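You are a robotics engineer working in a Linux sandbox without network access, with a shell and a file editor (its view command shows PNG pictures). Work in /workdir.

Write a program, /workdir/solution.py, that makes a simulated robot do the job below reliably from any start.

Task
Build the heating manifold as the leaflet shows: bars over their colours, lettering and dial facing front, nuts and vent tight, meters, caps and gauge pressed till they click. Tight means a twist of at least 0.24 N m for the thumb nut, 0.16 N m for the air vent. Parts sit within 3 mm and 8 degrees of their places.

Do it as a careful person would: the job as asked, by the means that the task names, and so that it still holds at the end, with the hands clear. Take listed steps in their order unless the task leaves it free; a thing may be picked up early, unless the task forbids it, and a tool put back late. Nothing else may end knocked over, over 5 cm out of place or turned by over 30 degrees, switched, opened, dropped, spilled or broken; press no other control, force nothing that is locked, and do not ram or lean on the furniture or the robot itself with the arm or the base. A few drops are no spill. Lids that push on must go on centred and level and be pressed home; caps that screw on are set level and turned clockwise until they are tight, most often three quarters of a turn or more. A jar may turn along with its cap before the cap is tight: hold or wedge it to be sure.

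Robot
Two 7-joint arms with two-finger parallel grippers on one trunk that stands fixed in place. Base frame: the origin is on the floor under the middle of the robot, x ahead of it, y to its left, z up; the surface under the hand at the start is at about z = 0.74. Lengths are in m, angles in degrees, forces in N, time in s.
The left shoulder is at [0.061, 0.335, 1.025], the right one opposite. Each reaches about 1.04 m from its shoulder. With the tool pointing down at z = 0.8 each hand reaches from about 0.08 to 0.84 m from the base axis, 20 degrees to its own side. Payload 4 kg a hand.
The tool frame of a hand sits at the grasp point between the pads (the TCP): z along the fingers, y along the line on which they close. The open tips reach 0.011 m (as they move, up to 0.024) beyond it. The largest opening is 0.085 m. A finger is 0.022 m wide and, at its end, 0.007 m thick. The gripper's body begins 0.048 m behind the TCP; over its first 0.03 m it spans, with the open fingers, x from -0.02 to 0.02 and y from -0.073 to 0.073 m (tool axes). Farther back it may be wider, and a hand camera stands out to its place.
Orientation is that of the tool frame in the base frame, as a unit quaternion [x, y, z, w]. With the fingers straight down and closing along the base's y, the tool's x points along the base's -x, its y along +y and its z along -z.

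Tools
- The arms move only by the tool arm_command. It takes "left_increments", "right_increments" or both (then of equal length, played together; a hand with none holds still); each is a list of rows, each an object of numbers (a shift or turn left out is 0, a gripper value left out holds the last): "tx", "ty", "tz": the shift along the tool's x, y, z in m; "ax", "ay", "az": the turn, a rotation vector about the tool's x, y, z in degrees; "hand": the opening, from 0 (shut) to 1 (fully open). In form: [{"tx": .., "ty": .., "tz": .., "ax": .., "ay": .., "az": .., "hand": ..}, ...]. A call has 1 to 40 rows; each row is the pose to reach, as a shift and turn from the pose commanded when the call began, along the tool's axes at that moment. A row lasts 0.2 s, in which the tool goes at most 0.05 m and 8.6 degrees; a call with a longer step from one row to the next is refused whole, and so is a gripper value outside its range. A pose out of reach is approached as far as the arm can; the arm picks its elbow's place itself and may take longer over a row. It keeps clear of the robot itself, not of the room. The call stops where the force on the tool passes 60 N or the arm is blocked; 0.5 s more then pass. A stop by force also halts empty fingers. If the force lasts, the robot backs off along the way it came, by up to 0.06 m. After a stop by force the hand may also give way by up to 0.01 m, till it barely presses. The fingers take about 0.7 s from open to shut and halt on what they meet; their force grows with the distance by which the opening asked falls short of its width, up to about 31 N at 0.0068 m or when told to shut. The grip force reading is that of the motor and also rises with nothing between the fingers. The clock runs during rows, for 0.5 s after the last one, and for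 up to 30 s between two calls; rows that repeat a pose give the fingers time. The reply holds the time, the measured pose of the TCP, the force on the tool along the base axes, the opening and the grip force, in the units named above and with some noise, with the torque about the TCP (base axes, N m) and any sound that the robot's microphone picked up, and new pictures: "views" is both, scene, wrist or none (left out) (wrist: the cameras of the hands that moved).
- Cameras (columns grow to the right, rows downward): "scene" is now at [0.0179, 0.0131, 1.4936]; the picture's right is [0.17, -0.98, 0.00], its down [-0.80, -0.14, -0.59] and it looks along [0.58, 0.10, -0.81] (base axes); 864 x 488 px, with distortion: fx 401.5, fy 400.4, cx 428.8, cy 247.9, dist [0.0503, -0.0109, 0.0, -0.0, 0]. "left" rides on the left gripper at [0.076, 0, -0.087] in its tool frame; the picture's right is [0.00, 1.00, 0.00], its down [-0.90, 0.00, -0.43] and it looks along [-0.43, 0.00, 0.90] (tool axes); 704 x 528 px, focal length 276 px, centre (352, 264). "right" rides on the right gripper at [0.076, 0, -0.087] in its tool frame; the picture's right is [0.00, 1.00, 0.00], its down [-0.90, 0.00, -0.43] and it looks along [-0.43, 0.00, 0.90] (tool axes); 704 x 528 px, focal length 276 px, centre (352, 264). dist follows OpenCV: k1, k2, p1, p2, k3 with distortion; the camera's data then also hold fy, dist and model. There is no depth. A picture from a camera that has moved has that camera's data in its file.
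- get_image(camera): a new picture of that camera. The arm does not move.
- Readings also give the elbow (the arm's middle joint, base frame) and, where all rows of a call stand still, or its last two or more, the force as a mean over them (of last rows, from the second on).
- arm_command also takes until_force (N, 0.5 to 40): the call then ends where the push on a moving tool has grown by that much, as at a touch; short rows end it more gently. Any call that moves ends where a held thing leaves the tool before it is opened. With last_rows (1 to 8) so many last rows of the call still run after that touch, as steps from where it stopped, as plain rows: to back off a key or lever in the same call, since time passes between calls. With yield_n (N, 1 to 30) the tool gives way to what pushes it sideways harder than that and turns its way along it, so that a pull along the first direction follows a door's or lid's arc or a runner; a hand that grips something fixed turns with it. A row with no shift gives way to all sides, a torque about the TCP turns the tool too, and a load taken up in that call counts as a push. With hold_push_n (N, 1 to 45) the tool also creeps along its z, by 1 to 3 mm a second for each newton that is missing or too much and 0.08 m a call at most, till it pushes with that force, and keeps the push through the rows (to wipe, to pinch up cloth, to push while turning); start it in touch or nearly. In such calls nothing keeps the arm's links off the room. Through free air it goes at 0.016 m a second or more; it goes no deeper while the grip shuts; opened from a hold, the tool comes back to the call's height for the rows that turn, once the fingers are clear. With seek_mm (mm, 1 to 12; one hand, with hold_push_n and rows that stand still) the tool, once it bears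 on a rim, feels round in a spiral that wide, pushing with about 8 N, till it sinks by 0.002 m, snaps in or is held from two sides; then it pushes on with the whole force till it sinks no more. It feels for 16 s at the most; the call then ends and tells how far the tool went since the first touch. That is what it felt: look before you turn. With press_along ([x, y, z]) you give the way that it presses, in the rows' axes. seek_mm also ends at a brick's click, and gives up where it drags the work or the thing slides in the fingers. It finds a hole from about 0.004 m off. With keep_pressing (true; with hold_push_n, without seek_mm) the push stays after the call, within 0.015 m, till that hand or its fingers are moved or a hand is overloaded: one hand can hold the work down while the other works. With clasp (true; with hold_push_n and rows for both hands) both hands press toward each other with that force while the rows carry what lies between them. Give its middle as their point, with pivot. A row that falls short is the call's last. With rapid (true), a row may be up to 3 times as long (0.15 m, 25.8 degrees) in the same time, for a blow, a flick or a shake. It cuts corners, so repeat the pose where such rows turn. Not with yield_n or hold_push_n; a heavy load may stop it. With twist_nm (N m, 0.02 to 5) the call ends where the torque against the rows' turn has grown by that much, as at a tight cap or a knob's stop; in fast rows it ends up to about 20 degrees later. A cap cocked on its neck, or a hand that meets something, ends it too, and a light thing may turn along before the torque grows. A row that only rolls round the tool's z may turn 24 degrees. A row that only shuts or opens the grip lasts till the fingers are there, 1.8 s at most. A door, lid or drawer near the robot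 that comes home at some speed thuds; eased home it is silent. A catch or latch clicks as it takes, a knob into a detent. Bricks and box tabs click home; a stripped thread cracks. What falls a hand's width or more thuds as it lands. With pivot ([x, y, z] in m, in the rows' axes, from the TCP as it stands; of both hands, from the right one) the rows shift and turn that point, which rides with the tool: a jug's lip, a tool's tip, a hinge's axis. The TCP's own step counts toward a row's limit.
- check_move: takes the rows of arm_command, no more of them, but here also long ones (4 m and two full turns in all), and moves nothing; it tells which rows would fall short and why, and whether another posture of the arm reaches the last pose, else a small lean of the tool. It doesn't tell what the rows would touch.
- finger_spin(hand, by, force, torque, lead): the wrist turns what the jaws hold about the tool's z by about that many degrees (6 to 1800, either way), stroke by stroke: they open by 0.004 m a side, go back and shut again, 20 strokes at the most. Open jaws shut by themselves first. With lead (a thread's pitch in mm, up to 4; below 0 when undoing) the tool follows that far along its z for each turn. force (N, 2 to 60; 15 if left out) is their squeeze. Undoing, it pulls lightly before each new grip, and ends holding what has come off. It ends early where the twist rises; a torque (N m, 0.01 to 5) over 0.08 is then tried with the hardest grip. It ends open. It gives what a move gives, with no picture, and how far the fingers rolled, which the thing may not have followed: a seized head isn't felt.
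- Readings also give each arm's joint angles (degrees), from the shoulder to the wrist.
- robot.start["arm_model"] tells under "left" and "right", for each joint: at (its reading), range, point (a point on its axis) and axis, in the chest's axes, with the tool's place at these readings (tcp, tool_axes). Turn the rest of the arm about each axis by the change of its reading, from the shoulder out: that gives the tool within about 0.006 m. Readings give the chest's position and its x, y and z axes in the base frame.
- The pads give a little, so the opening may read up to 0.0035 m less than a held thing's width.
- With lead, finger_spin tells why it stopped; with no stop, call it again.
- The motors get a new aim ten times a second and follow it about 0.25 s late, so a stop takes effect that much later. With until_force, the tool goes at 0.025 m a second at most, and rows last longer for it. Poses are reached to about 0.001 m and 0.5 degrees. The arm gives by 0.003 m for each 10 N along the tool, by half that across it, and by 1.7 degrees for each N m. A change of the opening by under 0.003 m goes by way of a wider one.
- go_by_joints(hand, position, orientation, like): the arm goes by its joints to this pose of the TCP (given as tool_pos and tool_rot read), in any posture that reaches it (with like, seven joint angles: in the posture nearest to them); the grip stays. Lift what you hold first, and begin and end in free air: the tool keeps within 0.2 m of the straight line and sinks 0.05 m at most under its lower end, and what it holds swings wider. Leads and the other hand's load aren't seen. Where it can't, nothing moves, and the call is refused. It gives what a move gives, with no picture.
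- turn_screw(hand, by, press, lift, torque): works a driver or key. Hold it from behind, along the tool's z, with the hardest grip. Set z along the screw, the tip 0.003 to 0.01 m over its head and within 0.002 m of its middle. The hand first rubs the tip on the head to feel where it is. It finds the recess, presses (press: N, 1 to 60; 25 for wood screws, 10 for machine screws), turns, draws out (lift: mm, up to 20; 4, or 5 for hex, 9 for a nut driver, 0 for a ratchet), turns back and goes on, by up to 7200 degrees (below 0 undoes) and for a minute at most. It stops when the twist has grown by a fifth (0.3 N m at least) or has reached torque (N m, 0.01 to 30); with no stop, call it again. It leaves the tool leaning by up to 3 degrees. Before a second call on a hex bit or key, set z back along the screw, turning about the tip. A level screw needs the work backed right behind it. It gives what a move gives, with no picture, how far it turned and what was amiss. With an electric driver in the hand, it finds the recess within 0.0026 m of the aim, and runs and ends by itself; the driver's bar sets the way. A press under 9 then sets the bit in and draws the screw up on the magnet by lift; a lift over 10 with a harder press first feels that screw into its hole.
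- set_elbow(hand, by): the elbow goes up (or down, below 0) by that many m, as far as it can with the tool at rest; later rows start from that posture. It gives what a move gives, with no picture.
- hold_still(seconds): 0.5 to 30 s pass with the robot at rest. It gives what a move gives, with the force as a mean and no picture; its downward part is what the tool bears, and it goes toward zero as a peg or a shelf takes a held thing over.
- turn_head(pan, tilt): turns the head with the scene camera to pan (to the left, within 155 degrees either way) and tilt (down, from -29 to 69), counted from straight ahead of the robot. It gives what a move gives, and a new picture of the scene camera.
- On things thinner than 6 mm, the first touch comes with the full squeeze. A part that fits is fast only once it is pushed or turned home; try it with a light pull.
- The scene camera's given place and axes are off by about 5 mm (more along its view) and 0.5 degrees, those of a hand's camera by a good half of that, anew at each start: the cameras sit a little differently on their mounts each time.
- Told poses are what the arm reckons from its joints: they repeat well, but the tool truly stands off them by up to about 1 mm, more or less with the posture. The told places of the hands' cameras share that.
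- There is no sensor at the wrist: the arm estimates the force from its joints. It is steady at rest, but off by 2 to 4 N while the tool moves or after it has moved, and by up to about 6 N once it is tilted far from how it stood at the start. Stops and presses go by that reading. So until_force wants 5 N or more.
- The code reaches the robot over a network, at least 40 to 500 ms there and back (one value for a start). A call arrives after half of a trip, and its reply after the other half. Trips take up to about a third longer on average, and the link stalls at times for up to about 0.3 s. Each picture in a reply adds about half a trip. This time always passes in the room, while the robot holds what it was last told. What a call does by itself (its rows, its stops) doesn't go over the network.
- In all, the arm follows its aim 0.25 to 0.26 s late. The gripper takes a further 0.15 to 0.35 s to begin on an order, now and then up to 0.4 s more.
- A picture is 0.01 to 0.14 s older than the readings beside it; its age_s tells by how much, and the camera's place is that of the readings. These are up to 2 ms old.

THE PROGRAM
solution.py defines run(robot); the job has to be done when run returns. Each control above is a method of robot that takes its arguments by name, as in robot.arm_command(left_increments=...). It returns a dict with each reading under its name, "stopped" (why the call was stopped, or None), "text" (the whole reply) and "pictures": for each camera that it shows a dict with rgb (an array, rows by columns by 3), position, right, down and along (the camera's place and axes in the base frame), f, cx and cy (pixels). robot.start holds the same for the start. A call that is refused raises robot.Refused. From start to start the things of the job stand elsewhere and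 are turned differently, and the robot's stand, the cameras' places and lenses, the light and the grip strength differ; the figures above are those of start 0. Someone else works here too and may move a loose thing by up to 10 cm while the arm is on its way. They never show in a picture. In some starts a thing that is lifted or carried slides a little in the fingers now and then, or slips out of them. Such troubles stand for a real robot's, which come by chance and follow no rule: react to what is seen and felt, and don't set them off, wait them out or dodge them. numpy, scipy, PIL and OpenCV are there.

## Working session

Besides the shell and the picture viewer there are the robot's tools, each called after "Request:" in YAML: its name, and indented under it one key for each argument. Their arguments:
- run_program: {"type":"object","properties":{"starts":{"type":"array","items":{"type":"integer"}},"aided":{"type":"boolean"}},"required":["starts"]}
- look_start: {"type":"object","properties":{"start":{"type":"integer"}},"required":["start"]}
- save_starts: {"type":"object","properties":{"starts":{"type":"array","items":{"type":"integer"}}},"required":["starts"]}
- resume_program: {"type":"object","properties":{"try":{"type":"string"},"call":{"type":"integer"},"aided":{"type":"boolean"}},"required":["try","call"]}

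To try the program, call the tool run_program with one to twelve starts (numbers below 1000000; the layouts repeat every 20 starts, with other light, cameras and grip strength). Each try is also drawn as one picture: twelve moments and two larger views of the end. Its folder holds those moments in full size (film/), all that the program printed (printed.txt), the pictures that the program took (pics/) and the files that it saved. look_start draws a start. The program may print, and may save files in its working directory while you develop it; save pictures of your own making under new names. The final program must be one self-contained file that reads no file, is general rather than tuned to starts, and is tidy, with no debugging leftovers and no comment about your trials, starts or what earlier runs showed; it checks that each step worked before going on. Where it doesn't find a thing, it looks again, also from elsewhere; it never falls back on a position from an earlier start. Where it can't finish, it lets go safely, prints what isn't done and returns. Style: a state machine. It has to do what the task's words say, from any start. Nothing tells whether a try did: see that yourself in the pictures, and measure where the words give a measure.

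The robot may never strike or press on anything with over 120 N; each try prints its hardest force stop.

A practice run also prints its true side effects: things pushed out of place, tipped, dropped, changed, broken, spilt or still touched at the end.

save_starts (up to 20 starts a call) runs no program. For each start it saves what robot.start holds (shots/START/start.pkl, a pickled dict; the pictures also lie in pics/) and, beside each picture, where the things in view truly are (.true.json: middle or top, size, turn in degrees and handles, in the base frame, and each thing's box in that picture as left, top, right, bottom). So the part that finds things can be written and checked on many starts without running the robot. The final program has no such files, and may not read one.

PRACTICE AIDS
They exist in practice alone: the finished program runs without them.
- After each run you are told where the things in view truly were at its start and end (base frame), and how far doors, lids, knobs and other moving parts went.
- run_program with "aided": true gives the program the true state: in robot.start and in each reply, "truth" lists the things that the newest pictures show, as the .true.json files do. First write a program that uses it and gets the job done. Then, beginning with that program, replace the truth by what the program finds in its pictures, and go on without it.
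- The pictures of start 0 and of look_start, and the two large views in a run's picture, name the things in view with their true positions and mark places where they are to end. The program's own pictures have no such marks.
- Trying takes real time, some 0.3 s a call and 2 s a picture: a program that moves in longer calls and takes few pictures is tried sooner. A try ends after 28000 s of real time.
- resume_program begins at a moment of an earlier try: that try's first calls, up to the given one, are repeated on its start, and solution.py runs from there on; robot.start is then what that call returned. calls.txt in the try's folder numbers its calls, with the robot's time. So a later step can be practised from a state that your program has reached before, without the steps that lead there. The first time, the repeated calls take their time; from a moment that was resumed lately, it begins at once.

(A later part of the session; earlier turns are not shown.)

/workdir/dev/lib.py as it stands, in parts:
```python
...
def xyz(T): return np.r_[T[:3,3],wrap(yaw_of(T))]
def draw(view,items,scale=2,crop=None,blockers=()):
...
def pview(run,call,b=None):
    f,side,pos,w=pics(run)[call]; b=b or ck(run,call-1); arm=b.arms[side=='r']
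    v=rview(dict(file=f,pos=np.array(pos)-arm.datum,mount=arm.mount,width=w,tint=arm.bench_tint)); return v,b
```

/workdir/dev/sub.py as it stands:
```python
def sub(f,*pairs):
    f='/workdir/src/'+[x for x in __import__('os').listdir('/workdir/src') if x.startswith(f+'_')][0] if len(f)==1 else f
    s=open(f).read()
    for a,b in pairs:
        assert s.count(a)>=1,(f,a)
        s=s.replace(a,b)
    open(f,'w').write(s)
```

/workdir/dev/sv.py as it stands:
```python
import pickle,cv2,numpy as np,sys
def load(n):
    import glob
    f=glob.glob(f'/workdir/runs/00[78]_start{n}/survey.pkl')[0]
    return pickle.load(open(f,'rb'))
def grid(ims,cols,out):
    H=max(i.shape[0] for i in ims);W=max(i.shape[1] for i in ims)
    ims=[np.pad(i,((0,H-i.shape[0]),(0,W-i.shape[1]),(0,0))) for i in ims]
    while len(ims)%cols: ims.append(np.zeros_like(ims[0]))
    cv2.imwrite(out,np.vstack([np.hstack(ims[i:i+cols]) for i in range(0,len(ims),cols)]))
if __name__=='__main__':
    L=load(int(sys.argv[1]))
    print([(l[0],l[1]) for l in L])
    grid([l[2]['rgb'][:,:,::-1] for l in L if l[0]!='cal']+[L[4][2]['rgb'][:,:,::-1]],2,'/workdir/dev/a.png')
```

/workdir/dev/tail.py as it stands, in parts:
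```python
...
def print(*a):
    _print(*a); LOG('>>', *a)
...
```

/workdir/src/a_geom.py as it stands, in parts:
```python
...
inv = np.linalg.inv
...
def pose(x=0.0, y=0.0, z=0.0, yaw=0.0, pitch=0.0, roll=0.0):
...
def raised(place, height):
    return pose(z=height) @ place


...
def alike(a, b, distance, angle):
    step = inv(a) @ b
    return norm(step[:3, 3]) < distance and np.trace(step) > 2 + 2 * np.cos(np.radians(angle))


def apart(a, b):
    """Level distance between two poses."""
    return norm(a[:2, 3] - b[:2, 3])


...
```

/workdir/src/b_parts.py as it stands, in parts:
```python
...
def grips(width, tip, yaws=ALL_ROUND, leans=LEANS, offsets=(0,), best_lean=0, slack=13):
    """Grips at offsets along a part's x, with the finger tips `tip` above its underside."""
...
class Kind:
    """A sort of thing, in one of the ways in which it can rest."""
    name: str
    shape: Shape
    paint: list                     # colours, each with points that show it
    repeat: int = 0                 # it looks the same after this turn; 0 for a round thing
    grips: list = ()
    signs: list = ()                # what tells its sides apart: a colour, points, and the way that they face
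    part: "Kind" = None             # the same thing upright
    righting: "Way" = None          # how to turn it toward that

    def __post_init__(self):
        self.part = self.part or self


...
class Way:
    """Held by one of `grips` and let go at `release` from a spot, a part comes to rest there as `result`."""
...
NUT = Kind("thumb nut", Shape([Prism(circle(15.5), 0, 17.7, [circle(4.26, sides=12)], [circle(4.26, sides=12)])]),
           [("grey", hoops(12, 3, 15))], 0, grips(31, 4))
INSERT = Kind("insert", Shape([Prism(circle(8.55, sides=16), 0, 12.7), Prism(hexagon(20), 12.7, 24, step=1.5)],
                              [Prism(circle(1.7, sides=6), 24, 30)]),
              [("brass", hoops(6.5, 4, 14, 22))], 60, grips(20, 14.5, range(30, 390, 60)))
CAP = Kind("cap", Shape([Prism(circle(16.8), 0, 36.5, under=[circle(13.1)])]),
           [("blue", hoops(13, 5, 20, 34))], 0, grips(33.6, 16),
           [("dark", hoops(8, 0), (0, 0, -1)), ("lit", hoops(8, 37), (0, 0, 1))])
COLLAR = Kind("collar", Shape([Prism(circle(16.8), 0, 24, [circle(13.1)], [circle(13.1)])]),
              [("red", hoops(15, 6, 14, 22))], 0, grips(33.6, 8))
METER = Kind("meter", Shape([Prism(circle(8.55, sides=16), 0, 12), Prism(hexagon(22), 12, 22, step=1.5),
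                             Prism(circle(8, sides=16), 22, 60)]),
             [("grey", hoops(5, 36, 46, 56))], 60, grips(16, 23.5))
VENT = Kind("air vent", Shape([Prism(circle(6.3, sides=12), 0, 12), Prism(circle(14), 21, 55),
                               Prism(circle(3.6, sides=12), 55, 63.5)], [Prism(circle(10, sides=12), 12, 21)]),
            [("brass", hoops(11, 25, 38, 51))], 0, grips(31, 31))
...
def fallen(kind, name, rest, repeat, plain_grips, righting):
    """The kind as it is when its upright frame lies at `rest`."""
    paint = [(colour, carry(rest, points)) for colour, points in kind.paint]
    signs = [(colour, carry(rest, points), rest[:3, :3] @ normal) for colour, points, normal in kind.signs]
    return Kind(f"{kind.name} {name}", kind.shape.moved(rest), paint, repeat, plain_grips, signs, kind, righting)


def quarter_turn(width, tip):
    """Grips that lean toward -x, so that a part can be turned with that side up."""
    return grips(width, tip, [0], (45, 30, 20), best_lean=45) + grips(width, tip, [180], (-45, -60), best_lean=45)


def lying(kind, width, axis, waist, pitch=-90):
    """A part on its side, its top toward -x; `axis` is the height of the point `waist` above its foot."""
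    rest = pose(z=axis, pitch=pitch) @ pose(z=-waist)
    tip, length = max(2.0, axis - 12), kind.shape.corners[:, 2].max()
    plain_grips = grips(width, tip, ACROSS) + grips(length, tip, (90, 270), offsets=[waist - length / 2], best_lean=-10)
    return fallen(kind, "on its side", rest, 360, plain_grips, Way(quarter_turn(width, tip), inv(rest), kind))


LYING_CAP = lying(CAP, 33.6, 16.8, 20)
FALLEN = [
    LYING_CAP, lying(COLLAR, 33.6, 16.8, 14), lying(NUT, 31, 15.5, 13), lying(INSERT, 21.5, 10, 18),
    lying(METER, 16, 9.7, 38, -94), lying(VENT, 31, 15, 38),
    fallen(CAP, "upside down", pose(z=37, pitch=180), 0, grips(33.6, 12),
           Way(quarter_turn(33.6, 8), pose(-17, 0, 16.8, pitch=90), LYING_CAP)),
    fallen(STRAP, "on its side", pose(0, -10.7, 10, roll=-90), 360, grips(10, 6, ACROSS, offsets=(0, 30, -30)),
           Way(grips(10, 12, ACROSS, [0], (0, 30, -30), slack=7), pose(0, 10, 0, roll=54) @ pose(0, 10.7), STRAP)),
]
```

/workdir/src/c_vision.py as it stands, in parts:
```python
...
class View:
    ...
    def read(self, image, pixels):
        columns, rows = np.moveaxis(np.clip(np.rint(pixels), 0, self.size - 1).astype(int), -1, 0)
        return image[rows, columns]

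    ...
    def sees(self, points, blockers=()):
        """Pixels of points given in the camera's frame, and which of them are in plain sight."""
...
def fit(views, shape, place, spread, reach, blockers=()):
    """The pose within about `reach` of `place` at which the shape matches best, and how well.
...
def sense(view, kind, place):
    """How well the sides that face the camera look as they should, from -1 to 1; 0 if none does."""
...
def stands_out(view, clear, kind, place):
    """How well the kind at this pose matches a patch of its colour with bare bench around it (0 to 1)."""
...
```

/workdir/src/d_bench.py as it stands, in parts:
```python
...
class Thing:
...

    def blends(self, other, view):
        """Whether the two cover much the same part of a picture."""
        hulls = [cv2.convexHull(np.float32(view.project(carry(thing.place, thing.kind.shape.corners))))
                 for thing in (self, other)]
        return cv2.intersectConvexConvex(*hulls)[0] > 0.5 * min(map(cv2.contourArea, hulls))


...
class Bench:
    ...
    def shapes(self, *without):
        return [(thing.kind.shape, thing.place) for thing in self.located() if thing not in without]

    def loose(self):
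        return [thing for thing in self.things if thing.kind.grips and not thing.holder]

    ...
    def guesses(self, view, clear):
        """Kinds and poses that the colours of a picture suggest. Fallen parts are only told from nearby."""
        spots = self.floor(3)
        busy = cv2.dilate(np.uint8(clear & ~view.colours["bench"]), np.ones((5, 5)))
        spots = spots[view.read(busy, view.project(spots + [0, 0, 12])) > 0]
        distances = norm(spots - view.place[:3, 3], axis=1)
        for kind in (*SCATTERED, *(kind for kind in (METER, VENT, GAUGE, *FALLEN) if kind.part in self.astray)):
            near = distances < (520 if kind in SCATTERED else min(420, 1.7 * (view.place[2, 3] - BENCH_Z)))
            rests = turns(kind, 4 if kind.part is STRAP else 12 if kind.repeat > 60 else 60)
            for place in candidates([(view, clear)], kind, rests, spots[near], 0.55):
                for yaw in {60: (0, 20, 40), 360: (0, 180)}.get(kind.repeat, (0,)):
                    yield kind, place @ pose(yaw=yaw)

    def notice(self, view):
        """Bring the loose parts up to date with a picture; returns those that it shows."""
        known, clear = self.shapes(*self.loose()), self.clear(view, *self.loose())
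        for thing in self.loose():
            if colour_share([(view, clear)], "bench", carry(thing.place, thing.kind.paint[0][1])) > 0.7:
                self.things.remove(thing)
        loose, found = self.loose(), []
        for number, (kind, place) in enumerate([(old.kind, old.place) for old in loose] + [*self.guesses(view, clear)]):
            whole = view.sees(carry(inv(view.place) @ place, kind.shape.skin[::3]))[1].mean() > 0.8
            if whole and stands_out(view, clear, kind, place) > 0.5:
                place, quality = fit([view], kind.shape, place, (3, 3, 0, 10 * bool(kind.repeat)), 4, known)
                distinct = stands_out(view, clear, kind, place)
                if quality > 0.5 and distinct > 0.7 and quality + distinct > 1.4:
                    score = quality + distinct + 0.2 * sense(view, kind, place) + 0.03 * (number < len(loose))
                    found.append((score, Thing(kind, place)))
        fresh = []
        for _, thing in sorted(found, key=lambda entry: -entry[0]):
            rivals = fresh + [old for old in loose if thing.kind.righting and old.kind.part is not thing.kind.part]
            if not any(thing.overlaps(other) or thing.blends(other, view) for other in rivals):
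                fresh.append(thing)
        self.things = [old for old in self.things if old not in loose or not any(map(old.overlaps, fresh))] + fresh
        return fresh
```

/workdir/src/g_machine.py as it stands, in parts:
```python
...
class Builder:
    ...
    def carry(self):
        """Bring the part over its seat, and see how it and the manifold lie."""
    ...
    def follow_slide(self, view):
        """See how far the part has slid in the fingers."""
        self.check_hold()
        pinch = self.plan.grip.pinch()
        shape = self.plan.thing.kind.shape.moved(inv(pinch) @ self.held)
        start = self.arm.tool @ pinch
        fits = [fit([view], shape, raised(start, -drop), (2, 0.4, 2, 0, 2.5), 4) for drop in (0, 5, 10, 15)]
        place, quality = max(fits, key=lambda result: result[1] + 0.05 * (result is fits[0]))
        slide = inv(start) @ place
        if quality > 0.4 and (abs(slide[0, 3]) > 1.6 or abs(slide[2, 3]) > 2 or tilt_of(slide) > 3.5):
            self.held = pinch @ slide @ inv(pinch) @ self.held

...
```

```bash
cd /workdir && cat dev/mk.py dev/tail.py dev/lib.py dev/lg.sh dev/sub.py dev/t13.py dev/t10.py dev/t14.py; ls runs
```

```text
"""mk.py [final] [ck=path] [state=name] [hook=file]"""
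import sys,glob
src=''.join(open(f).read() for f in sorted(glob.glob('/workdir/src/[a-z]_*.py')))
if 'final' not in sys.argv:
    cfg=dict(a.split('=',1) for a in sys.argv[1:])
    if 'ck' in cfg: cfg['ck']=sorted(glob.glob('/workdir/runs/'+cfg['ck']+'*'))[0]; print(cfg['ck'])
    hook=open('/workdir/dev/'+cfg['hook']).read() if 'hook' in cfg else ''
    src+=open('/workdir/dev/tail.py').read().replace('__CFG__',repr(cfg)).replace('__HOOK__',hook)
open('/workdir/solution.py','w').write(src); compile(src,'s','exec')


# ---- development harness
import pickle, os, time, io, traceback
CFG = dict(__CFG__)
class Proxy:
    def __init__(s, robot, n): s._r, s.n, s.start, s.Refused, s.last = robot, n, robot.start, robot.Refused, None
    def __getattr__(s, name):
        f = getattr(s._r, name)
        def g(**k):
            s.n += 1
            try: r = f(**k)
            except s._r.Refused as e:
                LOG(f'   #{s.n} {name} REFUSED {e}'); raise
            s.last = r
            side = k.get('hand') or ('left' if 'left_increments' in k else 'right')
            opt = {a: (np.round(b, 2).tolist() if isinstance(b, (list, float)) else b) for a, b in k.items() if 'increments' not in a and a not in ('hand', 'position', 'orientation', 'like')}
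            rows = k.get(side + '_increments')
            extra = [l for l in r['text'].split('\n') if l.split(':')[0] not in r and l.strip() and not l.startswith(('time_s', 'stopped'))]
            other = {a: b for a, b in r.items() if not a.startswith(('left', 'right', 'chest', 'head', 'time_s', 'text', 'pictures', 'truth', 'stopped'))}
            if r.get('truth'): TRUTH(r['truth'])
            if side + '_tool_pos' in r:
                LOG(f"   #{s.n} t{r['time_s']:.0f} {name[:6]} {side[0]} n{len(rows or [])} {opt} -> {np.round(1000*np.array(r[side+'_tool_pos']),1).tolist()} w{1000*r[side+'_gripper_width']:.1f} F{r[side+'_ft_force']} j3,7 {r[side+'_joint angles'][2]:.0f},{r[side+'_joint angles'][6]:.0f} ey{1000*r[side+'_elbow'][1]:.0f} {(r['stopped'] or '').split('; the commanded')[0].replace('the force on the tool changed by as much as was asked','TOUCH').replace('stopped in row','@')} {other or ''} {extra or ''}")
            return r
        return g
_SEEN = []
def TRUTH(t):
    things = t['things'] if isinstance(t, dict) and 'things' in t else t
    if isinstance(things, dict): things = [x for v in things.values() for x in (v['things'] if isinstance(v, dict) else v)]
    for x in things:
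        if 'centre' not in x: continue
        key = (x['name'], np.r_[1000 * np.array(x['centre']), x['yaw'], x['tilt']])
        if not any(n == key[0] and abs(v - key[1])[:3].max() < 1.5 and abs(v[4] - key[1][4]) < 2 for n, v in _SEEN):
            _SEEN.append(key); LOG('        T', key[0], np.round(key[1]).astype(int).tolist())
_LOGF = []
def LOG(*a):
    if not _LOGF: _LOGF.append(open('log.txt', 'w'))
    _print(*a, file=_LOGF[0], flush=True)
_print = print
def print(*a):
    _print(*a); LOG('>>', *a)
def xyz(T): return np.round(np.r_[T[:3, 3], wrap(yaw_of(T)), tilt_of(T)], 1).tolist()
KINDS = {v.name: v for v in list(globals().values()) + FALLEN if isinstance(v, Kind)}
class Pk(pickle.Pickler):
    def persistent_id(s, o):
        if isinstance(o, Proxy): return 'robot'
        if isinstance(o, Kind): return o.name
        if isinstance(o, dict) and 'pictures' in o: return 'reply'
    def reducer_override(s, o):
        if isinstance(o, type) and globals().get(o.__name__) is o and o.__name__ in ('Builder', 'Arm', 'Bench', 'Thing', 'Job', 'Plan', 'View', 'Shape', 'Prism', 'Grip', 'Way'):
            return eval, (f"__import__('builtins')._G['{o.__name__}']",)
        return NotImplemented
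def unpk(path, robot):
    import builtins; builtins._G = globals()
    class U(pickle.Unpickler):
        def persistent_load(s, i): return robot if i == 'robot' else None if i == 'reply' else KINDS[i]
    return U(open(path, 'rb')).load()
def wrap_state(name):
    f = getattr(Builder, name)
    def g(self, *a):
        os.makedirs('ck', exist_ok=True)
        with open(f'ck/{self.robot.n:04d}_{name}.pk', 'wb') as o: Pk(o).dump(self)
        t = time.process_time(); LOG(f'[{self.robot.n}] {name} {self.job.name if self.job else ""}')
        r = f(self, *a)
        if name in ('choose', 'approach', 'regrip') and self.job and self.plan and self.plan.arm:
            p = self.plan; c = p.arm.coordinates(p.thing.place @ p.grip.place)
            LOG('     plan', self.job.name, p.arm.side, p.thing.kind.name, xyz(p.thing.place), 'hand yaw %.0f lean %.0f' % (c[3], c[4]), 'RELAY ' + p.result.kind.name + str(xyz(p.result.place)) if p.result else '', 'cpu', round(time.process_time() - t, 1))
        if name in ('calibrate', 'search'):
            LOG('     ', 'lacking', [k.name for k in self.lacking()], 'missing', [t.kind.name for t in self.bench.missing], 'leaflet', xyz(self.bench.leaflet)[:2], 'datum', [round(a.datum[2], 1) for a in self.arms], 'cpu', round(time.process_time() - t, 1))
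            for t in self.bench.things:
                if name == 'calibrate' or t.kind.part in self.bench.astray and not t.holder: LOG('     ', t.kind.name, xyz(t.place))
        return r
    g.__name__ = name
    setattr(Builder, name, g)
for _n in 'survey calibrate search choose approach grasp carry seat press tighten release inspect regrip set_down recover finish'.split(): wrap_state(_n)
_fit = fit
def fit(views, shape, place, *a, **k):
    r = _fit(views, shape, place, *a, **k)
    import sys as _s
    fr = _s._getframe(1)
    if 'self' in fr.f_locals and isinstance(fr.f_locals['self'], Builder): LOG('     fit', fr.f_code.co_name, 'd', xyz(inv(place) @ r[0]), 'at', xyz(r[0])[:3], 'q%.2f' % r[1])
    return r
_match = Bench.match
def match(self, view, thing, *a):
    r = _match(self, view, thing, *a)
    LOG('     match', thing.kind.name, None if r is None else xyz(inv(thing.place) @ r)[:4])
    return r
Bench.match = match
__HOOK__
def run(robot):
    try:
        if CFG.get('ck'):
            n = int(os.path.basename(CFG['ck'])[:4]); p = Proxy(robot, n); b = unpk(CFG['ck'], p)
            state = getattr(b, CFG.get('state') or os.path.basename(CFG['ck'])[5:-3])
            fresh = leaflet_jobs()
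            for j, k in zip(b.jobs, fresh):
                for a, v in vars(k).items():
                    if a not in ('base', 'thing') and (a not in vars(j) or a in ('seat', 'entry', 'clicks', 'twist', 'thread')): setattr(j, a, v)
            for arm in b.arms:
                arm.reply = robot.start
        else:
            p = Proxy(robot, 0); b = Builder(p); state = b.choose
        b.run(state)
    except StopIteration: pass
    except Exception:
        print(traceback.format_exc())
import glob,pickle,sys,time,json,re,os,builtins
exec(''.join(open(f).read() for f in sorted(glob.glob('/workdir/src/[a-z]_*.py'))))
sys.path.insert(0,'/workdir/dev')
from sv import load,grid as sheet
np.set_printoptions(suppress=True,precision=2,linewidth=170)
builtins._G=globals()
KINDS={v.name:v for v in list(globals().values())+FALLEN if isinstance(v,Kind)}
def mkview(l,mount=None,tint=None,block=()):
    tag,side,p,tool,w,truth=l
    if side=='scene': v=View(p,camera_place(p),block)
    else:
        t=frame((camera_place(p)@inv(MOUNT))[:3,:3],tool[:3,3])
        v=View(p,t@(MOUNT if mount is None else mount),[(gripper_shape(round(w),False),t)],tint); v.tool=t
    v.rgb=np.ascontiguousarray(p['rgb']); v.tag=tag; v.side=side
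    return v
def xyz(T): return np.r_[T[:3,3],wrap(yaw_of(T))]
def draw(view,items,scale=2,crop=None,blockers=()):
    im=cv2.resize(view.rgb[:,:,::-1],None,fx=scale,fy=scale,interpolation=cv2.INTER_CUBIC).copy(); U=[]
    for shape,place in items:
        if not shape.drawn: continue
        _,uv,_=view.outline(shape,inv(view.place)@place,blockers); U.append(uv)
        for u in (uv+0.5)*scale-0.5: cv2.circle(im,tuple(np.round(u*16).astype(int)),10,(0,255,0),-1,cv2.LINE_AA,4)
    if crop is not None and sum(map(len,U)):
        U=np.vstack(U); lo=np.maximum((U.min(0)-crop)*scale,0).astype(int); hi=((U.max(0)+crop)*scale).astype(int); im=im[lo[1]:hi[1],lo[0]:hi[0]]
    return im
def records(): return pickle.load(open('/workdir/dev/ds.pk','rb'))
def rview(r):
    p=json.load(open(r['file'][:-3]+'json')); p['rgb']=cv2.imread(r['file'])[:,:,::-1].copy()
    t=frame((camera_place(p)@inv(MOUNT))[:3,:3],r['pos'])
    v=View(p,t@r['mount'],[(gripper_shape(round(r['width']),False),t)],r['tint']); v.tool=t; v.rgb=p['rgb']; return v
def rbench(r):
    b=Bench(); b.missing=[]; b.leaflet=r['leaflet']; T=lambda g,h=None:[Thing(globals()[n],p.copy(),h) for n,p in r[g] if n!='STAND']
    b.bracket.place=r['manifold'][0][1]; b.things=[b.bracket]+T('manifold',b.bracket)[1:]+T('holders')+T('stock',b.rack)+T('loose'); return b
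class _U(pickle.Unpickler):
    def persistent_load(s,i): return None if i in('robot','reply') else KINDS[i]
def ck(run,call):
    """builder at the last checkpoint at or before a call"""
    fs=sorted((f for f in glob.glob(f'/workdir/runs/{run}/ck/*.pk') if int(os.path.basename(f)[:4])<=call),key=lambda f:(os.path.basename(f)[:4],os.path.getmtime(f)))
    return _U(open(fs[-1],'rb')).load()
def pics(run):
    """call -> (file, side, told position, width)"""
    d='/workdir/runs/'+run; fs=[f for f in sorted(glob.glob(d+'/pics/*.png')) if 'scene' not in f and not os.path.basename(f).startswith('000')]
    out={}
    for l in open(d+'/log.txt'):
        m=re.search(r"#(\d+) t\d+ arm_co (\w).*'views'.*-> (\[.*?\]) w([\d.]+)",l)
        if m: out[int(m[1])]=(fs[len(out)],m[2],eval(m[3]),float(m[4]))
    return out
def pview(run,call,b=None):
    f,side,pos,w=pics(run)[call]; b=b or ck(run,call-1); arm=b.arms[side=='r']
    v=rview(dict(file=f,pos=np.array(pos)-arm.datum,mount=arm.mount,width=w,tint=arm.bench_tint)); return v,b
#!/bin/bash
# lg.sh run from to [width] : log lines between two call numbers, compact
awk -v a=$2 -v b=$3 '{ if (match($0,/^ +#[0-9]+/)) {n=substr($1,2)+0} else if (match($0,/^\[[0-9]+\]/)) {n=substr($1,2)+0.5} } n>=a && n<=b+0.4' /workdir/runs/$1/log.txt | sed -e 's/arm_co //' -e "s/'until_force'/uf/" -e "s/{'views': 'wrist'}/pic/" -e 's/ {} / /' -e 's/(\(left\|right\) hand)//' -e 's/^ *//' -e 's/, /,/g' -e 's/ ey[-0-9]*//' -e 's/\.0\([],]\)/\1/g' | cut -c1-${4:-150}
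def sub(f,*pairs):
    f='/workdir/src/'+[x for x in __import__('os').listdir('/workdir/src') if x.startswith(f+'_')][0] if len(f)==1 else f
    s=open(f).read()
    for a,b in pairs:
        assert s.count(a)>=1,(f,a)
        s=s.replace(a,b)
    open(f,'w').write(s)
exec(open('/workdir/dev/lib.py').read())
run='013_start11'
for call in (288,290,291):
    v,B=pview(run,call); b=B.bench; b.missing=[b.bracket]; old=b.bracket.place; b.shift(b.bracket,old@pose(60,-50,0,12)); t=time.time(); b.find_missing([v]); print(call,len(b.missing),xyz(inv(old)@b.bracket.place),time.time()-t)
for call in (199,202,203,216,232,235,249,262,288,291,298):
    v,B=pview(run,call); b=B.bench; b.astray={CAP}; print(call,[(t.kind.name,xyz(t.place).round()[[0,1,3]].tolist(),round(sense(v,t.kind,t.place),1)) for t in b.notice(v) if t.kind.part is CAP])
for run in ('013_start6','013_start11'):
  for call,p in pics(run).items():
    B=ck(run,call-1)
    if B.held is not None and p[3]>5 and call<272:
        v,_=pview(run,call,B); pinch=B.plan.grip.pinch(); sh=B.plan.thing.kind.shape.moved(inv(pinch)@B.held); st=v.tool@pinch
        F=[fit([v],sh,raised(st,-d),(2,0.4,2,0,2.5),4) for d in (0,5,10,15)]
        print(call,B.job.name,' '.join('%.1f:%.2f'%((inv(st)@p)[2,3],q) for p,q in F),end=' | ')
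exec(open('/workdir/dev/lib.py').read())
import collections
R=[r for r in records() if r['state']=='approach' and r['thing'][0] in('STRAP','NUT','INSERT','CAP','COLLAR')]
bad=0;E=collections.defaultdict(list);t0=time.time()
for r in R:
    v=rview(r); b=rbench(r); pl=r['thing'][1]; kind=globals()[r['thing'][0]]
    if len(sys.argv)>1: b.astray=set(SCATTERED)|{METER,VENT}
    n=len(b.loose()); old=[(t.kind,t.place) for t in b.loose()]
    F=b.notice(v); f=[t for t in F if t.kind is kind and apart(t.place,pl)<15]
    odd=[(t.kind.name,xyz(t.place)[:2]) for t in F if not any(k is t.kind and apart(p,t.place)<15 for k,p in old)]
    if not f or odd or len(b.loose())!=n: print(r['run'],r['call'],kind.name,len(f),odd,len(b.loose())-n)
    if f: E[kind.name].append(apart(f[0].place,r['after']))
print({k:(len(e),np.round(np.sort(e)[-3:],1)) for k,e in E.items()},(time.time()-t0)/len(R))
exec(open('/workdir/dev/lib.py').read())
run='013_start11'; ims=[]
for call,p in [(202,(425,-296)),(203,(423,-293)),(216,(360,-110)),(232,(427,53)),(235,(427,53)),(249,(361,112)),(262,(358,-110)),(291,(358,-110)),(189,(590,-262)),(199,(558,-330)),(268,None),(186,(619,136,830))]:
    v,b=pview(run,call)
    c=np.array([*p,757][:3],float) if p else carry(v.tool,[0,0,15])
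    u=v.project(c); r=int(32*v.scale(pose(*c)))
    im=cv2.getRectSubPix(v.rgb[:,:,::-1].copy(),(2*r,2*r),tuple(map(float,u)))
    im=cv2.resize(im,(260,260),interpolation=cv2.INTER_CUBIC); cv2.putText(im,str(call),(4,16),0,0.6,(0,255,0),1); ims.append(im)
sheet(ims,4,'pics/m.png')
002_start4
003_start0
004_start0
005_start0
006_start0
007_start0
007_start2
008_start1
008_start10
008_start12
008_start14
008_start16
008_start19
008_start3
008_start4
008_start5
008_start7
009_start0
010_start0
011_start0
012_start10
012_start11
012_start12
012_start3
012_start4
012_start5
012_start6
012_start7
012_start8
012_start9
013_start11
013_start6
```

```bash
cd /workdir && cat > dev/t15.py <<'E'
exec(open('/workdir/dev/lib.py').read())
run='013_start11'
for call in (203,216,249,262,288,291):
    v,B=pview(run,call); b=B.bench; b.astray={CAP}
    known, clear = b.shapes(*b.loose()), b.clear(v, *b.loose())
    print('call',call, 'cam',v.place[:3,3].round())
    for n,(kind,place) in enumerate([(o.kind,o.place) for o in b.loose()]+[*b.guesses(v,clear)]):
        if kind.part is not CAP: continue
        whole = v.sees(carry(inv(v.place) @ place, kind.shape.skin[::3]))[1].mean()
        if whole<0.8: continue
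        so=stands_out(v,clear,kind,place)
        p,q=fit([v],kind.shape,place,(3,3,0,10*bool(kind.repeat)),4,known)
        print('  ',n<len(b.loose()),kind.name,xyz(place).round(),'so %.2f'%so,xyz(p).round(),'q %.2f d %.2f s %.2f'%(q,stands_out(v,clear,kind,p),sense(v,kind,p)))
E
python3 dev/t15.py
```

```text
call 203 cam [ 490. -252.  912.]
   True cap [ 559. -331.  740.   -0.] so 0.97 [ 558. -331.  740.   -0.] q 0.77 d 1.00 s 1.00
   True cap on its side [ 425. -296.  740.  122.] so 0.76 [ 425. -295.  740.  123.] q 0.67 d 0.77 s 0.00
   False cap [ 559. -332.  740.    0.] so 0.95 [ 558. -331.  740.    0.] q 0.78 d 1.00 s 1.00
   False cap [ 425. -291.  740.    0.] so 0.58 [ 425. -290.  740.    0.] q 0.17 d 0.62 s 1.00
   False cap [ 577. -350.  740.    0.] so 0.52 [ 575. -347.  740.    0.] q 0.16 d 0.56 s 1.00
   False cap on its side [ 424. -294.  740.  108.] so 0.64 [ 425. -295.  740.  123.] q 0.71 d 0.75 s 0.00
   False cap on its side [ 424. -294.  740.  -72.] so 0.58 [ 423. -293.  740.  -57.] q 0.72 d 0.75 s 0.00
   False cap on its side [ 563. -336.  740.  132.] so 0.76 [ 562. -336.  740.  132.] q 0.16 d 0.81 s -0.75
   False cap on its side [ 563. -336.  740.  -48.] so 0.70 [ 563. -337.  740.  -45.] q 0.14 d 0.66 s 1.00
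   False cap on its side [ 587. -345.  740.  168.] so 0.55 [ 588. -345.  740.  168.] q 0.16 d 0.53 s -1.00
   False cap upside down [ 561. -334.  740.    0.] so 0.74 [ 560. -333.  740.    0.] q 0.31 d 0.86 s -1.00
   False cap upside down [ 428. -297.  740.    0.] so 0.61 [ 429. -296.  740.    0.] q 0.21 d 0.61 s -1.00
call 216 cam [275.  37. 816.]
   True cap [ 558. -331.  740.    0.] so 0.80 [ 560. -333.  740.    0.] q 0.91 d 0.82 s 0.00
   True cap on its side [ 360. -110.  740.  -60.] so 0.99 [ 361. -110.  740.  -60.] q 0.95 d 1.00 s -1.00
   False cap [ 573. -350.  740.    0.] so 0.94 [ 573. -349.  740.    0.] q 0.65 d 0.90 s 0.00
   False cap [ 586. -369.  740.    0.] so 0.79 [ 586. -369.  740.   -0.] q 0.61 d 0.80 s 0.00
   False cap [ 359. -105.  740.    0.] so 0.90 [ 359. -106.  740.   -0.] q 0.24 d 0.88 s 1.00
   False cap [ 553. -321.  740.    0.] so 0.77 [ 553. -324.  740.    0.] q 0.58 d 0.80 s 0.00
   False cap [ 374. -131.  740.    0.] so 0.60 [ 373. -130.  740.    0.] q 0.23 d 0.62 s 0.00
   False cap [344. -81. 740.   0.] so 0.71 [343. -84. 740.  -0.] q 0.11 d 0.62 s 0.75
   False cap [ 531. -296.  740.    0.] so 0.64 [ 531. -298.  740.    0.] q 0.41 d 0.67 s 0.00
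   False cap [ 391. -159.  740.    0.] so 0.59 [ 391. -160.  740.    0.] q 0.18 d 0.59 s 0.00
call 249 cam [412.  81. 925.]
   True cap on its side [360. 110. 740. 150.] so 0.84 [361. 112. 740. 151.] q 0.79 d 1.00 s -1.00
   False cap [359. 113. 740.   0.] so 0.73 [359. 114. 740.  -0.] q 0.36 d 0.74 s 1.00
   False cap on its side [358. 114. 740.  60.] so 0.63 [357. 116. 740.  57.] q 0.45 d 0.64 s 0.00
   False cap on its side [ 358.  114.  740. -120.] so 0.62 [ 356.  114.  740. -116.] q 0.41 d 0.65 s 0.00
   False cap upside down [359. 113. 740.   0.] so 0.72 [360. 113. 740.  -0.] q 0.33 d 0.75 s -1.00
call 262 cam [427. -71. 914.]
   True cap [ 360. -110.  740.   60.] so 0.93 [ 358. -111.  740.   60.] q 0.81 d 1.00 s -1.00
   False cap [ 357. -112.  740.    0.] so 0.94 [ 358. -111.  740.    0.] q 0.81 d 1.00 s -1.00
   False cap on its side [ 353. -114.  740.   36.] so 0.88 [ 353. -115.  740.   42.] q 0.26 d 0.87 s 0.50
   False cap on its side [ 353. -114.  740. -144.] so 0.77 [ 354. -115.  740. -137.] q 0.29 d 0.79 s -0.50
   False cap upside down [ 355. -113.  740.    0.] so 0.77 [ 355. -112.  740.    0.] q 0.36 d 0.84 s 1.00
call 288 cam [ 576.   33. 1010.]
   True cap [ 358. -111.  740.   60.] so 0.96 [ 359. -110.  740.   60.] q 0.94 d 0.94 s -1.00
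   False cap [ 356. -114.  740.    0.] so 0.83 [ 359. -110.  740.    0.] q 0.93 d 0.96 s -1.00
   False cap on its side [ 352. -113.  740.   24.] so 0.81 [ 355. -112.  740.   29.] q 0.53 d 0.93 s 1.00
   False cap on its side [ 352. -113.  740. -156.] so 0.74 [ 353. -113.  740. -149.] q 0.47 d 0.80 s -0.50
   False cap on its side [374. -96. 740.  48.] so 0.65 [375. -96. 740.  46.] q 0.23 d 0.58 s -1.00
   False cap on its side [ 374.  -96.  740. -132.] so 0.65 [ 373.  -97.  740. -137.] q 0.29 d 0.69 s 0.50
   False cap upside down [ 353. -114.  740.    0.] so 0.82 [ 356. -112.  740.    0.] q 0.56 d 0.97 s 0.75
call 291 cam [ 431.    8. 1012.]
   True cap [ 358. -110.  740.   -0.] so 0.92 [ 359. -111.  740.    0.] q 0.94 d 0.92 s -0.75
   False cap [ 356. -114.  740.    0.] so 0.84 [ 359. -111.  740.    0.] q 0.94 d 0.92 s -0.50
   False cap on its side [ 353. -117.  740.   36.] so 0.79 [ 353. -116.  740.   34.] q 0.29 d 0.81 s -0.50
   False cap on its side [ 353. -117.  740. -144.] so 0.73 [ 351. -117.  740. -138.] q 0.35 d 0.70 s 1.00
   False cap upside down [ 356. -114.  740.    0.] so 0.83 [ 357. -113.  740.    0.] q 0.48 d 0.93 s 1.00
```

```bash
cd /workdir && cat > dev/t16.py <<'E'
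exec(open('/workdir/dev/lib.py').read())
run='013_start11'; ims=[]
UP=[k for k in FALLEN if k.name=='cap upside down'][0]
for call in (262,288,291):
    v,B=pview(run,call)
    p,q=fit([v],CAP.shape,pose(358,-111,740),(3,3,0,0),4)
    p2,q2=fit([v],UP.shape,p,(3,3,0,0),4); print(xyz(p),q,xyz(p2),q2)
    for sh,pl in ((CAP.shape,p),(UP.shape,p),(UP.shape,p2)):
        im=draw(v,[(sh,pl)],6,10); ims.append(cv2.resize(im,(330,330)))
sheet(ims,3,'pics/m.png')
E
python3 dev/t16.py
```

```text
[ 358.35 -110.7   740.      0.  ] 0.8141343 [ 358.64 -110.55  740.      0.  ] 0.8262162
[ 359.08 -110.05  740.      0.  ] 0.928911 [ 359.67 -109.69  740.      0.  ] 0.90698135
[ 359.27 -110.68  740.      0.  ] 0.93892664 [ 359.44 -110.32  740.      0.  ] 0.9197659
```

```bash
cd /workdir && python3 - <<'E'
exec(open('/workdir/dev/sub.py').read())
sub('b',
('''    righting: "Way" = None          # how to turn it toward that
''','''    righting: "Way" = None          # how to turn it toward that
    twin: tuple = None              # the kind and the pose that give the same outline the other way round
'''),
('''LYING_CAP = lying(CAP, 33.6, 16.8, 20)
FALLEN = [
    LYING_CAP, lying(COLLAR, 33.6, 16.8, 14), lying(NUT, 31, 15.5, 13), lying(INSERT, 21.5, 10, 18),
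    lying(METER, 16, 9.7, 38, -94), lying(VENT, 31, 15, 38),
    fallen(CAP, "upside down", pose(z=37, pitch=180), 0, grips(33.6, 12),
           Way(quarter_turn(33.6, 8), pose(-17, 0, 16.8, pitch=90), LYING_CAP)),
''','''LYING_CAP = lying(CAP, 33.6, 16.8, 20)
UPTURNED_CAP = fallen(CAP, "upside down", pose(z=37, pitch=180), 0, grips(33.6, 12),
                      Way(quarter_turn(33.6, 8), pose(-17, 0, 16.8, pitch=90), LYING_CAP))
CAP.twin, UPTURNED_CAP.twin, LYING_CAP.twin = (UPTURNED_CAP, pose()), (CAP, pose()), (LYING_CAP, pose(3.5, yaw=180))
FALLEN = [
    LYING_CAP, lying(COLLAR, 33.6, 16.8, 14), lying(NUT, 31, 15.5, 13), lying(INSERT, 21.5, 10, 18),
    lying(METER, 16, 9.7, 38, -94), lying(VENT, 31, 15, 38),
'''))
sub('d',
('''    def blends(self, other, view):''','''    def right_way_round(self, view, known):
        """This thing or its twin, as the picture tells, or else as it was known to be."""
        if not self.kind.twin:
            return self
        twin = Thing(self.kind.twin[0], self.place @ self.kind.twin[1])
        return max((self, twin), key=lambda thing: sense(view, thing.kind, thing.place) + 0.4 * any(
            old.kind is thing.kind and alike(old.place, thing.place, 15, 90 if old.kind.repeat else 180) for old in known))

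    def blends(self, other, view):'''),
('''                for yaw in {60: (0, 20, 40), 360: (0, 180)}.get(kind.repeat, (0,)):
                    yield kind, place @ pose(yaw=yaw)
''','''                for yaw in range(0, kind.repeat or 1, 20 if kind.shape.radius < 35 else 180):
                    yield kind, place @ pose(yaw=yaw)
'''),
('''        for number, (kind, place) in enumerate([(old.kind, old.place) for old in loose] + [*self.guesses(view, clear)]):
''','''        for kind, place in [(old.kind, old.place) for old in loose] + [*self.guesses(view, clear)]:
'''),
('''                    score = quality + distinct + 0.2 * sense(view, kind, place) + 0.03 * (number < len(loose))
                    found.append((score, Thing(kind, place)))
''','''                    thing = Thing(kind, place).right_way_round(view, loose)
                    familiar = any(old.kind is thing.kind and apart(old.place, place) < 5 for old in loose)
                    found.append((quality + distinct + 0.1 * sense(view, thing.kind, thing.place) + 0.05 * familiar, thing))
'''))
sub('g',
('''        fits = [fit([view], shape, raised(start, -drop), (2, 0.4, 2, 0, 2.5), 4) for drop in (0, 5, 10, 15)]
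        place, quality = max(fits, key=lambda result: result[1] + 0.05 * (result is fits[0]))
''','''        spread = (2, 0.4, 2, 0, 2.5)
        fits = [fit([view], shape, raised(start, -drop), spread, 4) for drop in (0, 5, 10, 15)]
        place, quality = max(fits, key=lambda result: result[1] + 0.08 * (result is fits[0]))
        if place is not fits[0][0]:
            place, quality = fit([view], shape, place, spread, 4)
'''))
E
sed -i 's/for v in list(globals().values())+FALLEN/for v in list(globals().values())+FALLEN/' dev/lib.py
python3 - <<'E'
s=open('/workdir/dev/t13.py').read()
s=s.replace("for call in (288,290,291):","for call in ():")
s=s.replace("        print(call,B.job.name,","        F+=[fit([v],sh,max(F,key=lambda r:r[1])[0],(2,0.4,2,0,2.5),4)]\n        print(call,B.job.name,").replace("end=' | '","end='\\n'")
open('/workdir/dev/t13.py','w').write(s)
E
time python3 dev/t13.py; time python3 dev/t10.py; time python3 dev/t10.py astray
```

```text
199 [('cap', [559.0, -331.0, -0.0], np.float64(1.0))]
202 [('cap', [559.0, -331.0, -0.0], np.float64(1.0)), ('cap on its side', [425.0, -296.0, 122.0], np.float64(1.0))]
203 [('cap', [558.0, -331.0, 0.0], np.float64(1.0)), ('cap on its side', [425.0, -296.0, 123.0], 0.0)]
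216 [('cap on its side', [363.0, -113.0, 120.0], np.float64(1.0)), ('cap', [560.0, -333.0, 0.0], 0.0)]
232 [('cap', [558.0, -330.0, -0.0], np.float64(1.0)), ('cap on its side', [424.0, 53.0, -1.0], np.float64(1.0))]
235 [('cap on its side', [424.0, 53.0, -2.0], np.float64(1.0))]
249 [('cap on its side', [358.0, 114.0, -29.0], np.float64(1.0))]
262 [('cap upside down', [358.0, -111.0, 60.0], np.float64(1.0))]
288 [('cap upside down', [359.0, -110.0, 0.0], np.float64(1.0))]
291 [('cap upside down', [359.0, -111.0, 0.0], np.float64(0.8))]
298 [('cap', [558.0, -331.0, 0.0], np.float64(1.0)), ('cap upside down', [358.0, -110.0, 0.0], np.float64(0.8))]
30 red bar 1.0:0.79 1.2:0.80 9.7:0.37 14.0:0.28 1.0:0.80
44 blue bar 0.9:0.84 1.0:0.83 8.9:0.36 13.7:0.23 0.9:0.82
57 strap 1 -0.0:0.80 1.6:0.75 7.1:0.41 13.4:0.40 -0.0:0.81
71 strap 2 -0.1:0.90 1.4:0.87 4.8:0.70 12.2:0.46 -0.2:0.89
86 thumb nut 1 0.7:0.64 2.1:0.65 10.5:0.32 14.5:0.36 1.9:0.66
111 thumb nut 2 2.1:0.67 4.6:0.60 11.4:0.36 14.4:0.32 1.9:0.65
139 insert 1 0.3:0.88 2.5:0.87 10.3:0.51 13.9:0.51 0.5:0.88
142 insert 1 0.6:0.80 3.0:0.80 10.0:0.50 14.0:0.51 2.3:0.80
154 insert 2 1.2:0.88 2.3:0.87 10.1:0.43 15.1:0.41 1.6:0.88
169 insert 3 0.8:0.77 2.2:0.79 9.8:0.41 15.0:0.44 1.5:0.80
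183 cap 1 1.7:0.81 2.1:0.78 10.5:0.31 14.9:0.31 1.8:0.81
198 cap 2 1.2:0.75 1.0:0.64 10.7:0.51 16.0:0.53 1.3:0.75
212 cap 3 0.9:0.74 1.2:0.76 10.8:0.27 16.0:0.28 1.1:0.74
226 air vent -0.2:0.77 1.2:0.74 8.7:0.41 14.4:0.28 -0.2:0.78
250 meter 1 0.2:0.52 4.5:0.65 11.4:0.83 13.1:0.87 12.7:0.86
253 meter 1 0.2:0.56 5.6:0.64 11.0:0.78 13.2:0.79 12.4:0.78
255 meter 1 -0.5:0.49 5.9:0.60 11.2:0.77 13.0:0.78 12.4:0.79
258 meter 1 0.1:0.50 5.4:0.67 10.6:0.76 13.2:0.75 10.7:0.77
260 meter 1 -0.8:0.47 4.7:0.57 10.9:0.77 12.9:0.81 12.3:0.77
263 meter 1 -0.0:0.52 5.4:0.66 10.5:0.72 15.6:0.46 10.5:0.73
266 meter 1 0.1:0.43 5.6:0.59 11.3:0.78 16.2:0.43 11.6:0.78
269 meter 1 0.2:0.44 4.1:0.65 10.5:0.55 15.4:0.64 3.2:0.69
271 meter 1 0.2:0.42 5.4:0.55 10.7:0.68 15.9:0.36 11.1:0.68
27 red bar 0.8:0.72 0.9:0.73 9.9:0.32 13.1:0.24 0.8:0.75
40 blue bar 0.9:0.77 1.1:0.78 9.7:0.37 12.7:0.28 0.9:0.80
53 strap 1 2.0:0.91 3.0:0.87 5.0:0.83 12.6:0.46 2.4:0.90
66 strap 2 -0.1:0.78 0.9:0.75 6.0:0.56 11.0:0.35 -0.2:0.75
79 thumb nut 1 -0.6:0.59 2.1:0.53 10.5:0.35 14.3:0.39 -0.9:0.60
106 thumb nut 2 0.6:0.54 4.2:0.20 10.6:0.35 14.2:0.41 1.1:0.57
136 insert 1 0.5:0.80 2.3:0.82 9.7:0.48 15.0:0.43 1.9:0.82
151 insert 2 -0.5:0.66 2.3:0.54 9.8:0.32 15.8:0.30 -0.6:0.66
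164 insert 3 0.9:0.68 3.1:0.70 9.5:0.31 15.4:0.30 2.9:0.72
167 insert 3 0.9:0.73 3.7:0.74 9.8:0.51 14.0:0.48 3.8:0.68
179 cap 1 1.9:0.69 2.4:0.65 10.5:0.37 15.5:0.37 2.2:0.67
198 cap 2 0.0:0.17 5.5:0.17 10.8:0.23 13.3:0.22 11.1:0.26
209 cap 2 -1.1:0.75 3.8:0.50 9.4:0.12 15.0:0.07 -1.0:0.64
215 cap 2 -0.2:0.05 4.4:0.06 9.0:0.03 14.6:0.03 4.4:0.06
226 cap 2 0.2:0.04 4.0:0.04 9.2:0.03 14.3:0.04 14.4:0.04
241 cap 2 1.7:0.81 2.0:0.82 8.4:0.19 15.1:0.13 1.9:0.81
247 cap 2 0.2:0.14 3.9:0.11 11.7:0.14 15.8:0.17 16.0:0.21
255 cap 2 1.1:0.92 3.7:0.78 7.5:0.10 11.2:0.11 1.2:0.92
261 cap 2 -0.4:0.40 3.3:0.23 7.3:0.29 10.1:0.18 -0.5:0.38
268 cap 2 0.3:0.64 5.7:0.47 7.7:0.51 16.1:0.25 0.7:0.65
271 cap 2 -0.1:0.57 4.3:0.55 7.3:0.46 14.1:0.31 -0.1:0.59
{'strap': (17, array([ 1.2,  1.3, 19.7])), 'thumb nut': (14, array([0.5, 0.7, 0.7])), 'insert': (15, array([0.5, 1.6, 1.9])), 'cap': (7, array([0.1, 0.1, 0.6])), 'collar': (3, array([0.1, 0.2, 0.2]))} 0.26292391760008677
012_start5 44 strap 1 [('thumb nut on its side', array([492.4 , 171.07]))] 1
{'strap': (17, array([ 1.2,  1.3, 19.7])), 'thumb nut': (14, array([0.5, 0.7, 0.7])), 'insert': (15, array([0.5, 1.6, 1.9])), 'cap': (7, array([0.1, 0.1, 0.6])), 'collar': (3, array([0.1, 0.2, 0.2]))} 1.153640057359423
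real	0m7.063s
user	0m8.386s
sys	0m0.088s

real	0m15.076s
user	0m21.006s
sys	0m0.108s

real	1m4.962s
user	1m10.950s
sys	0m0.080s
```

```bash
cd /workdir && python3 dev/mk.py
```

```text
(no output)
```

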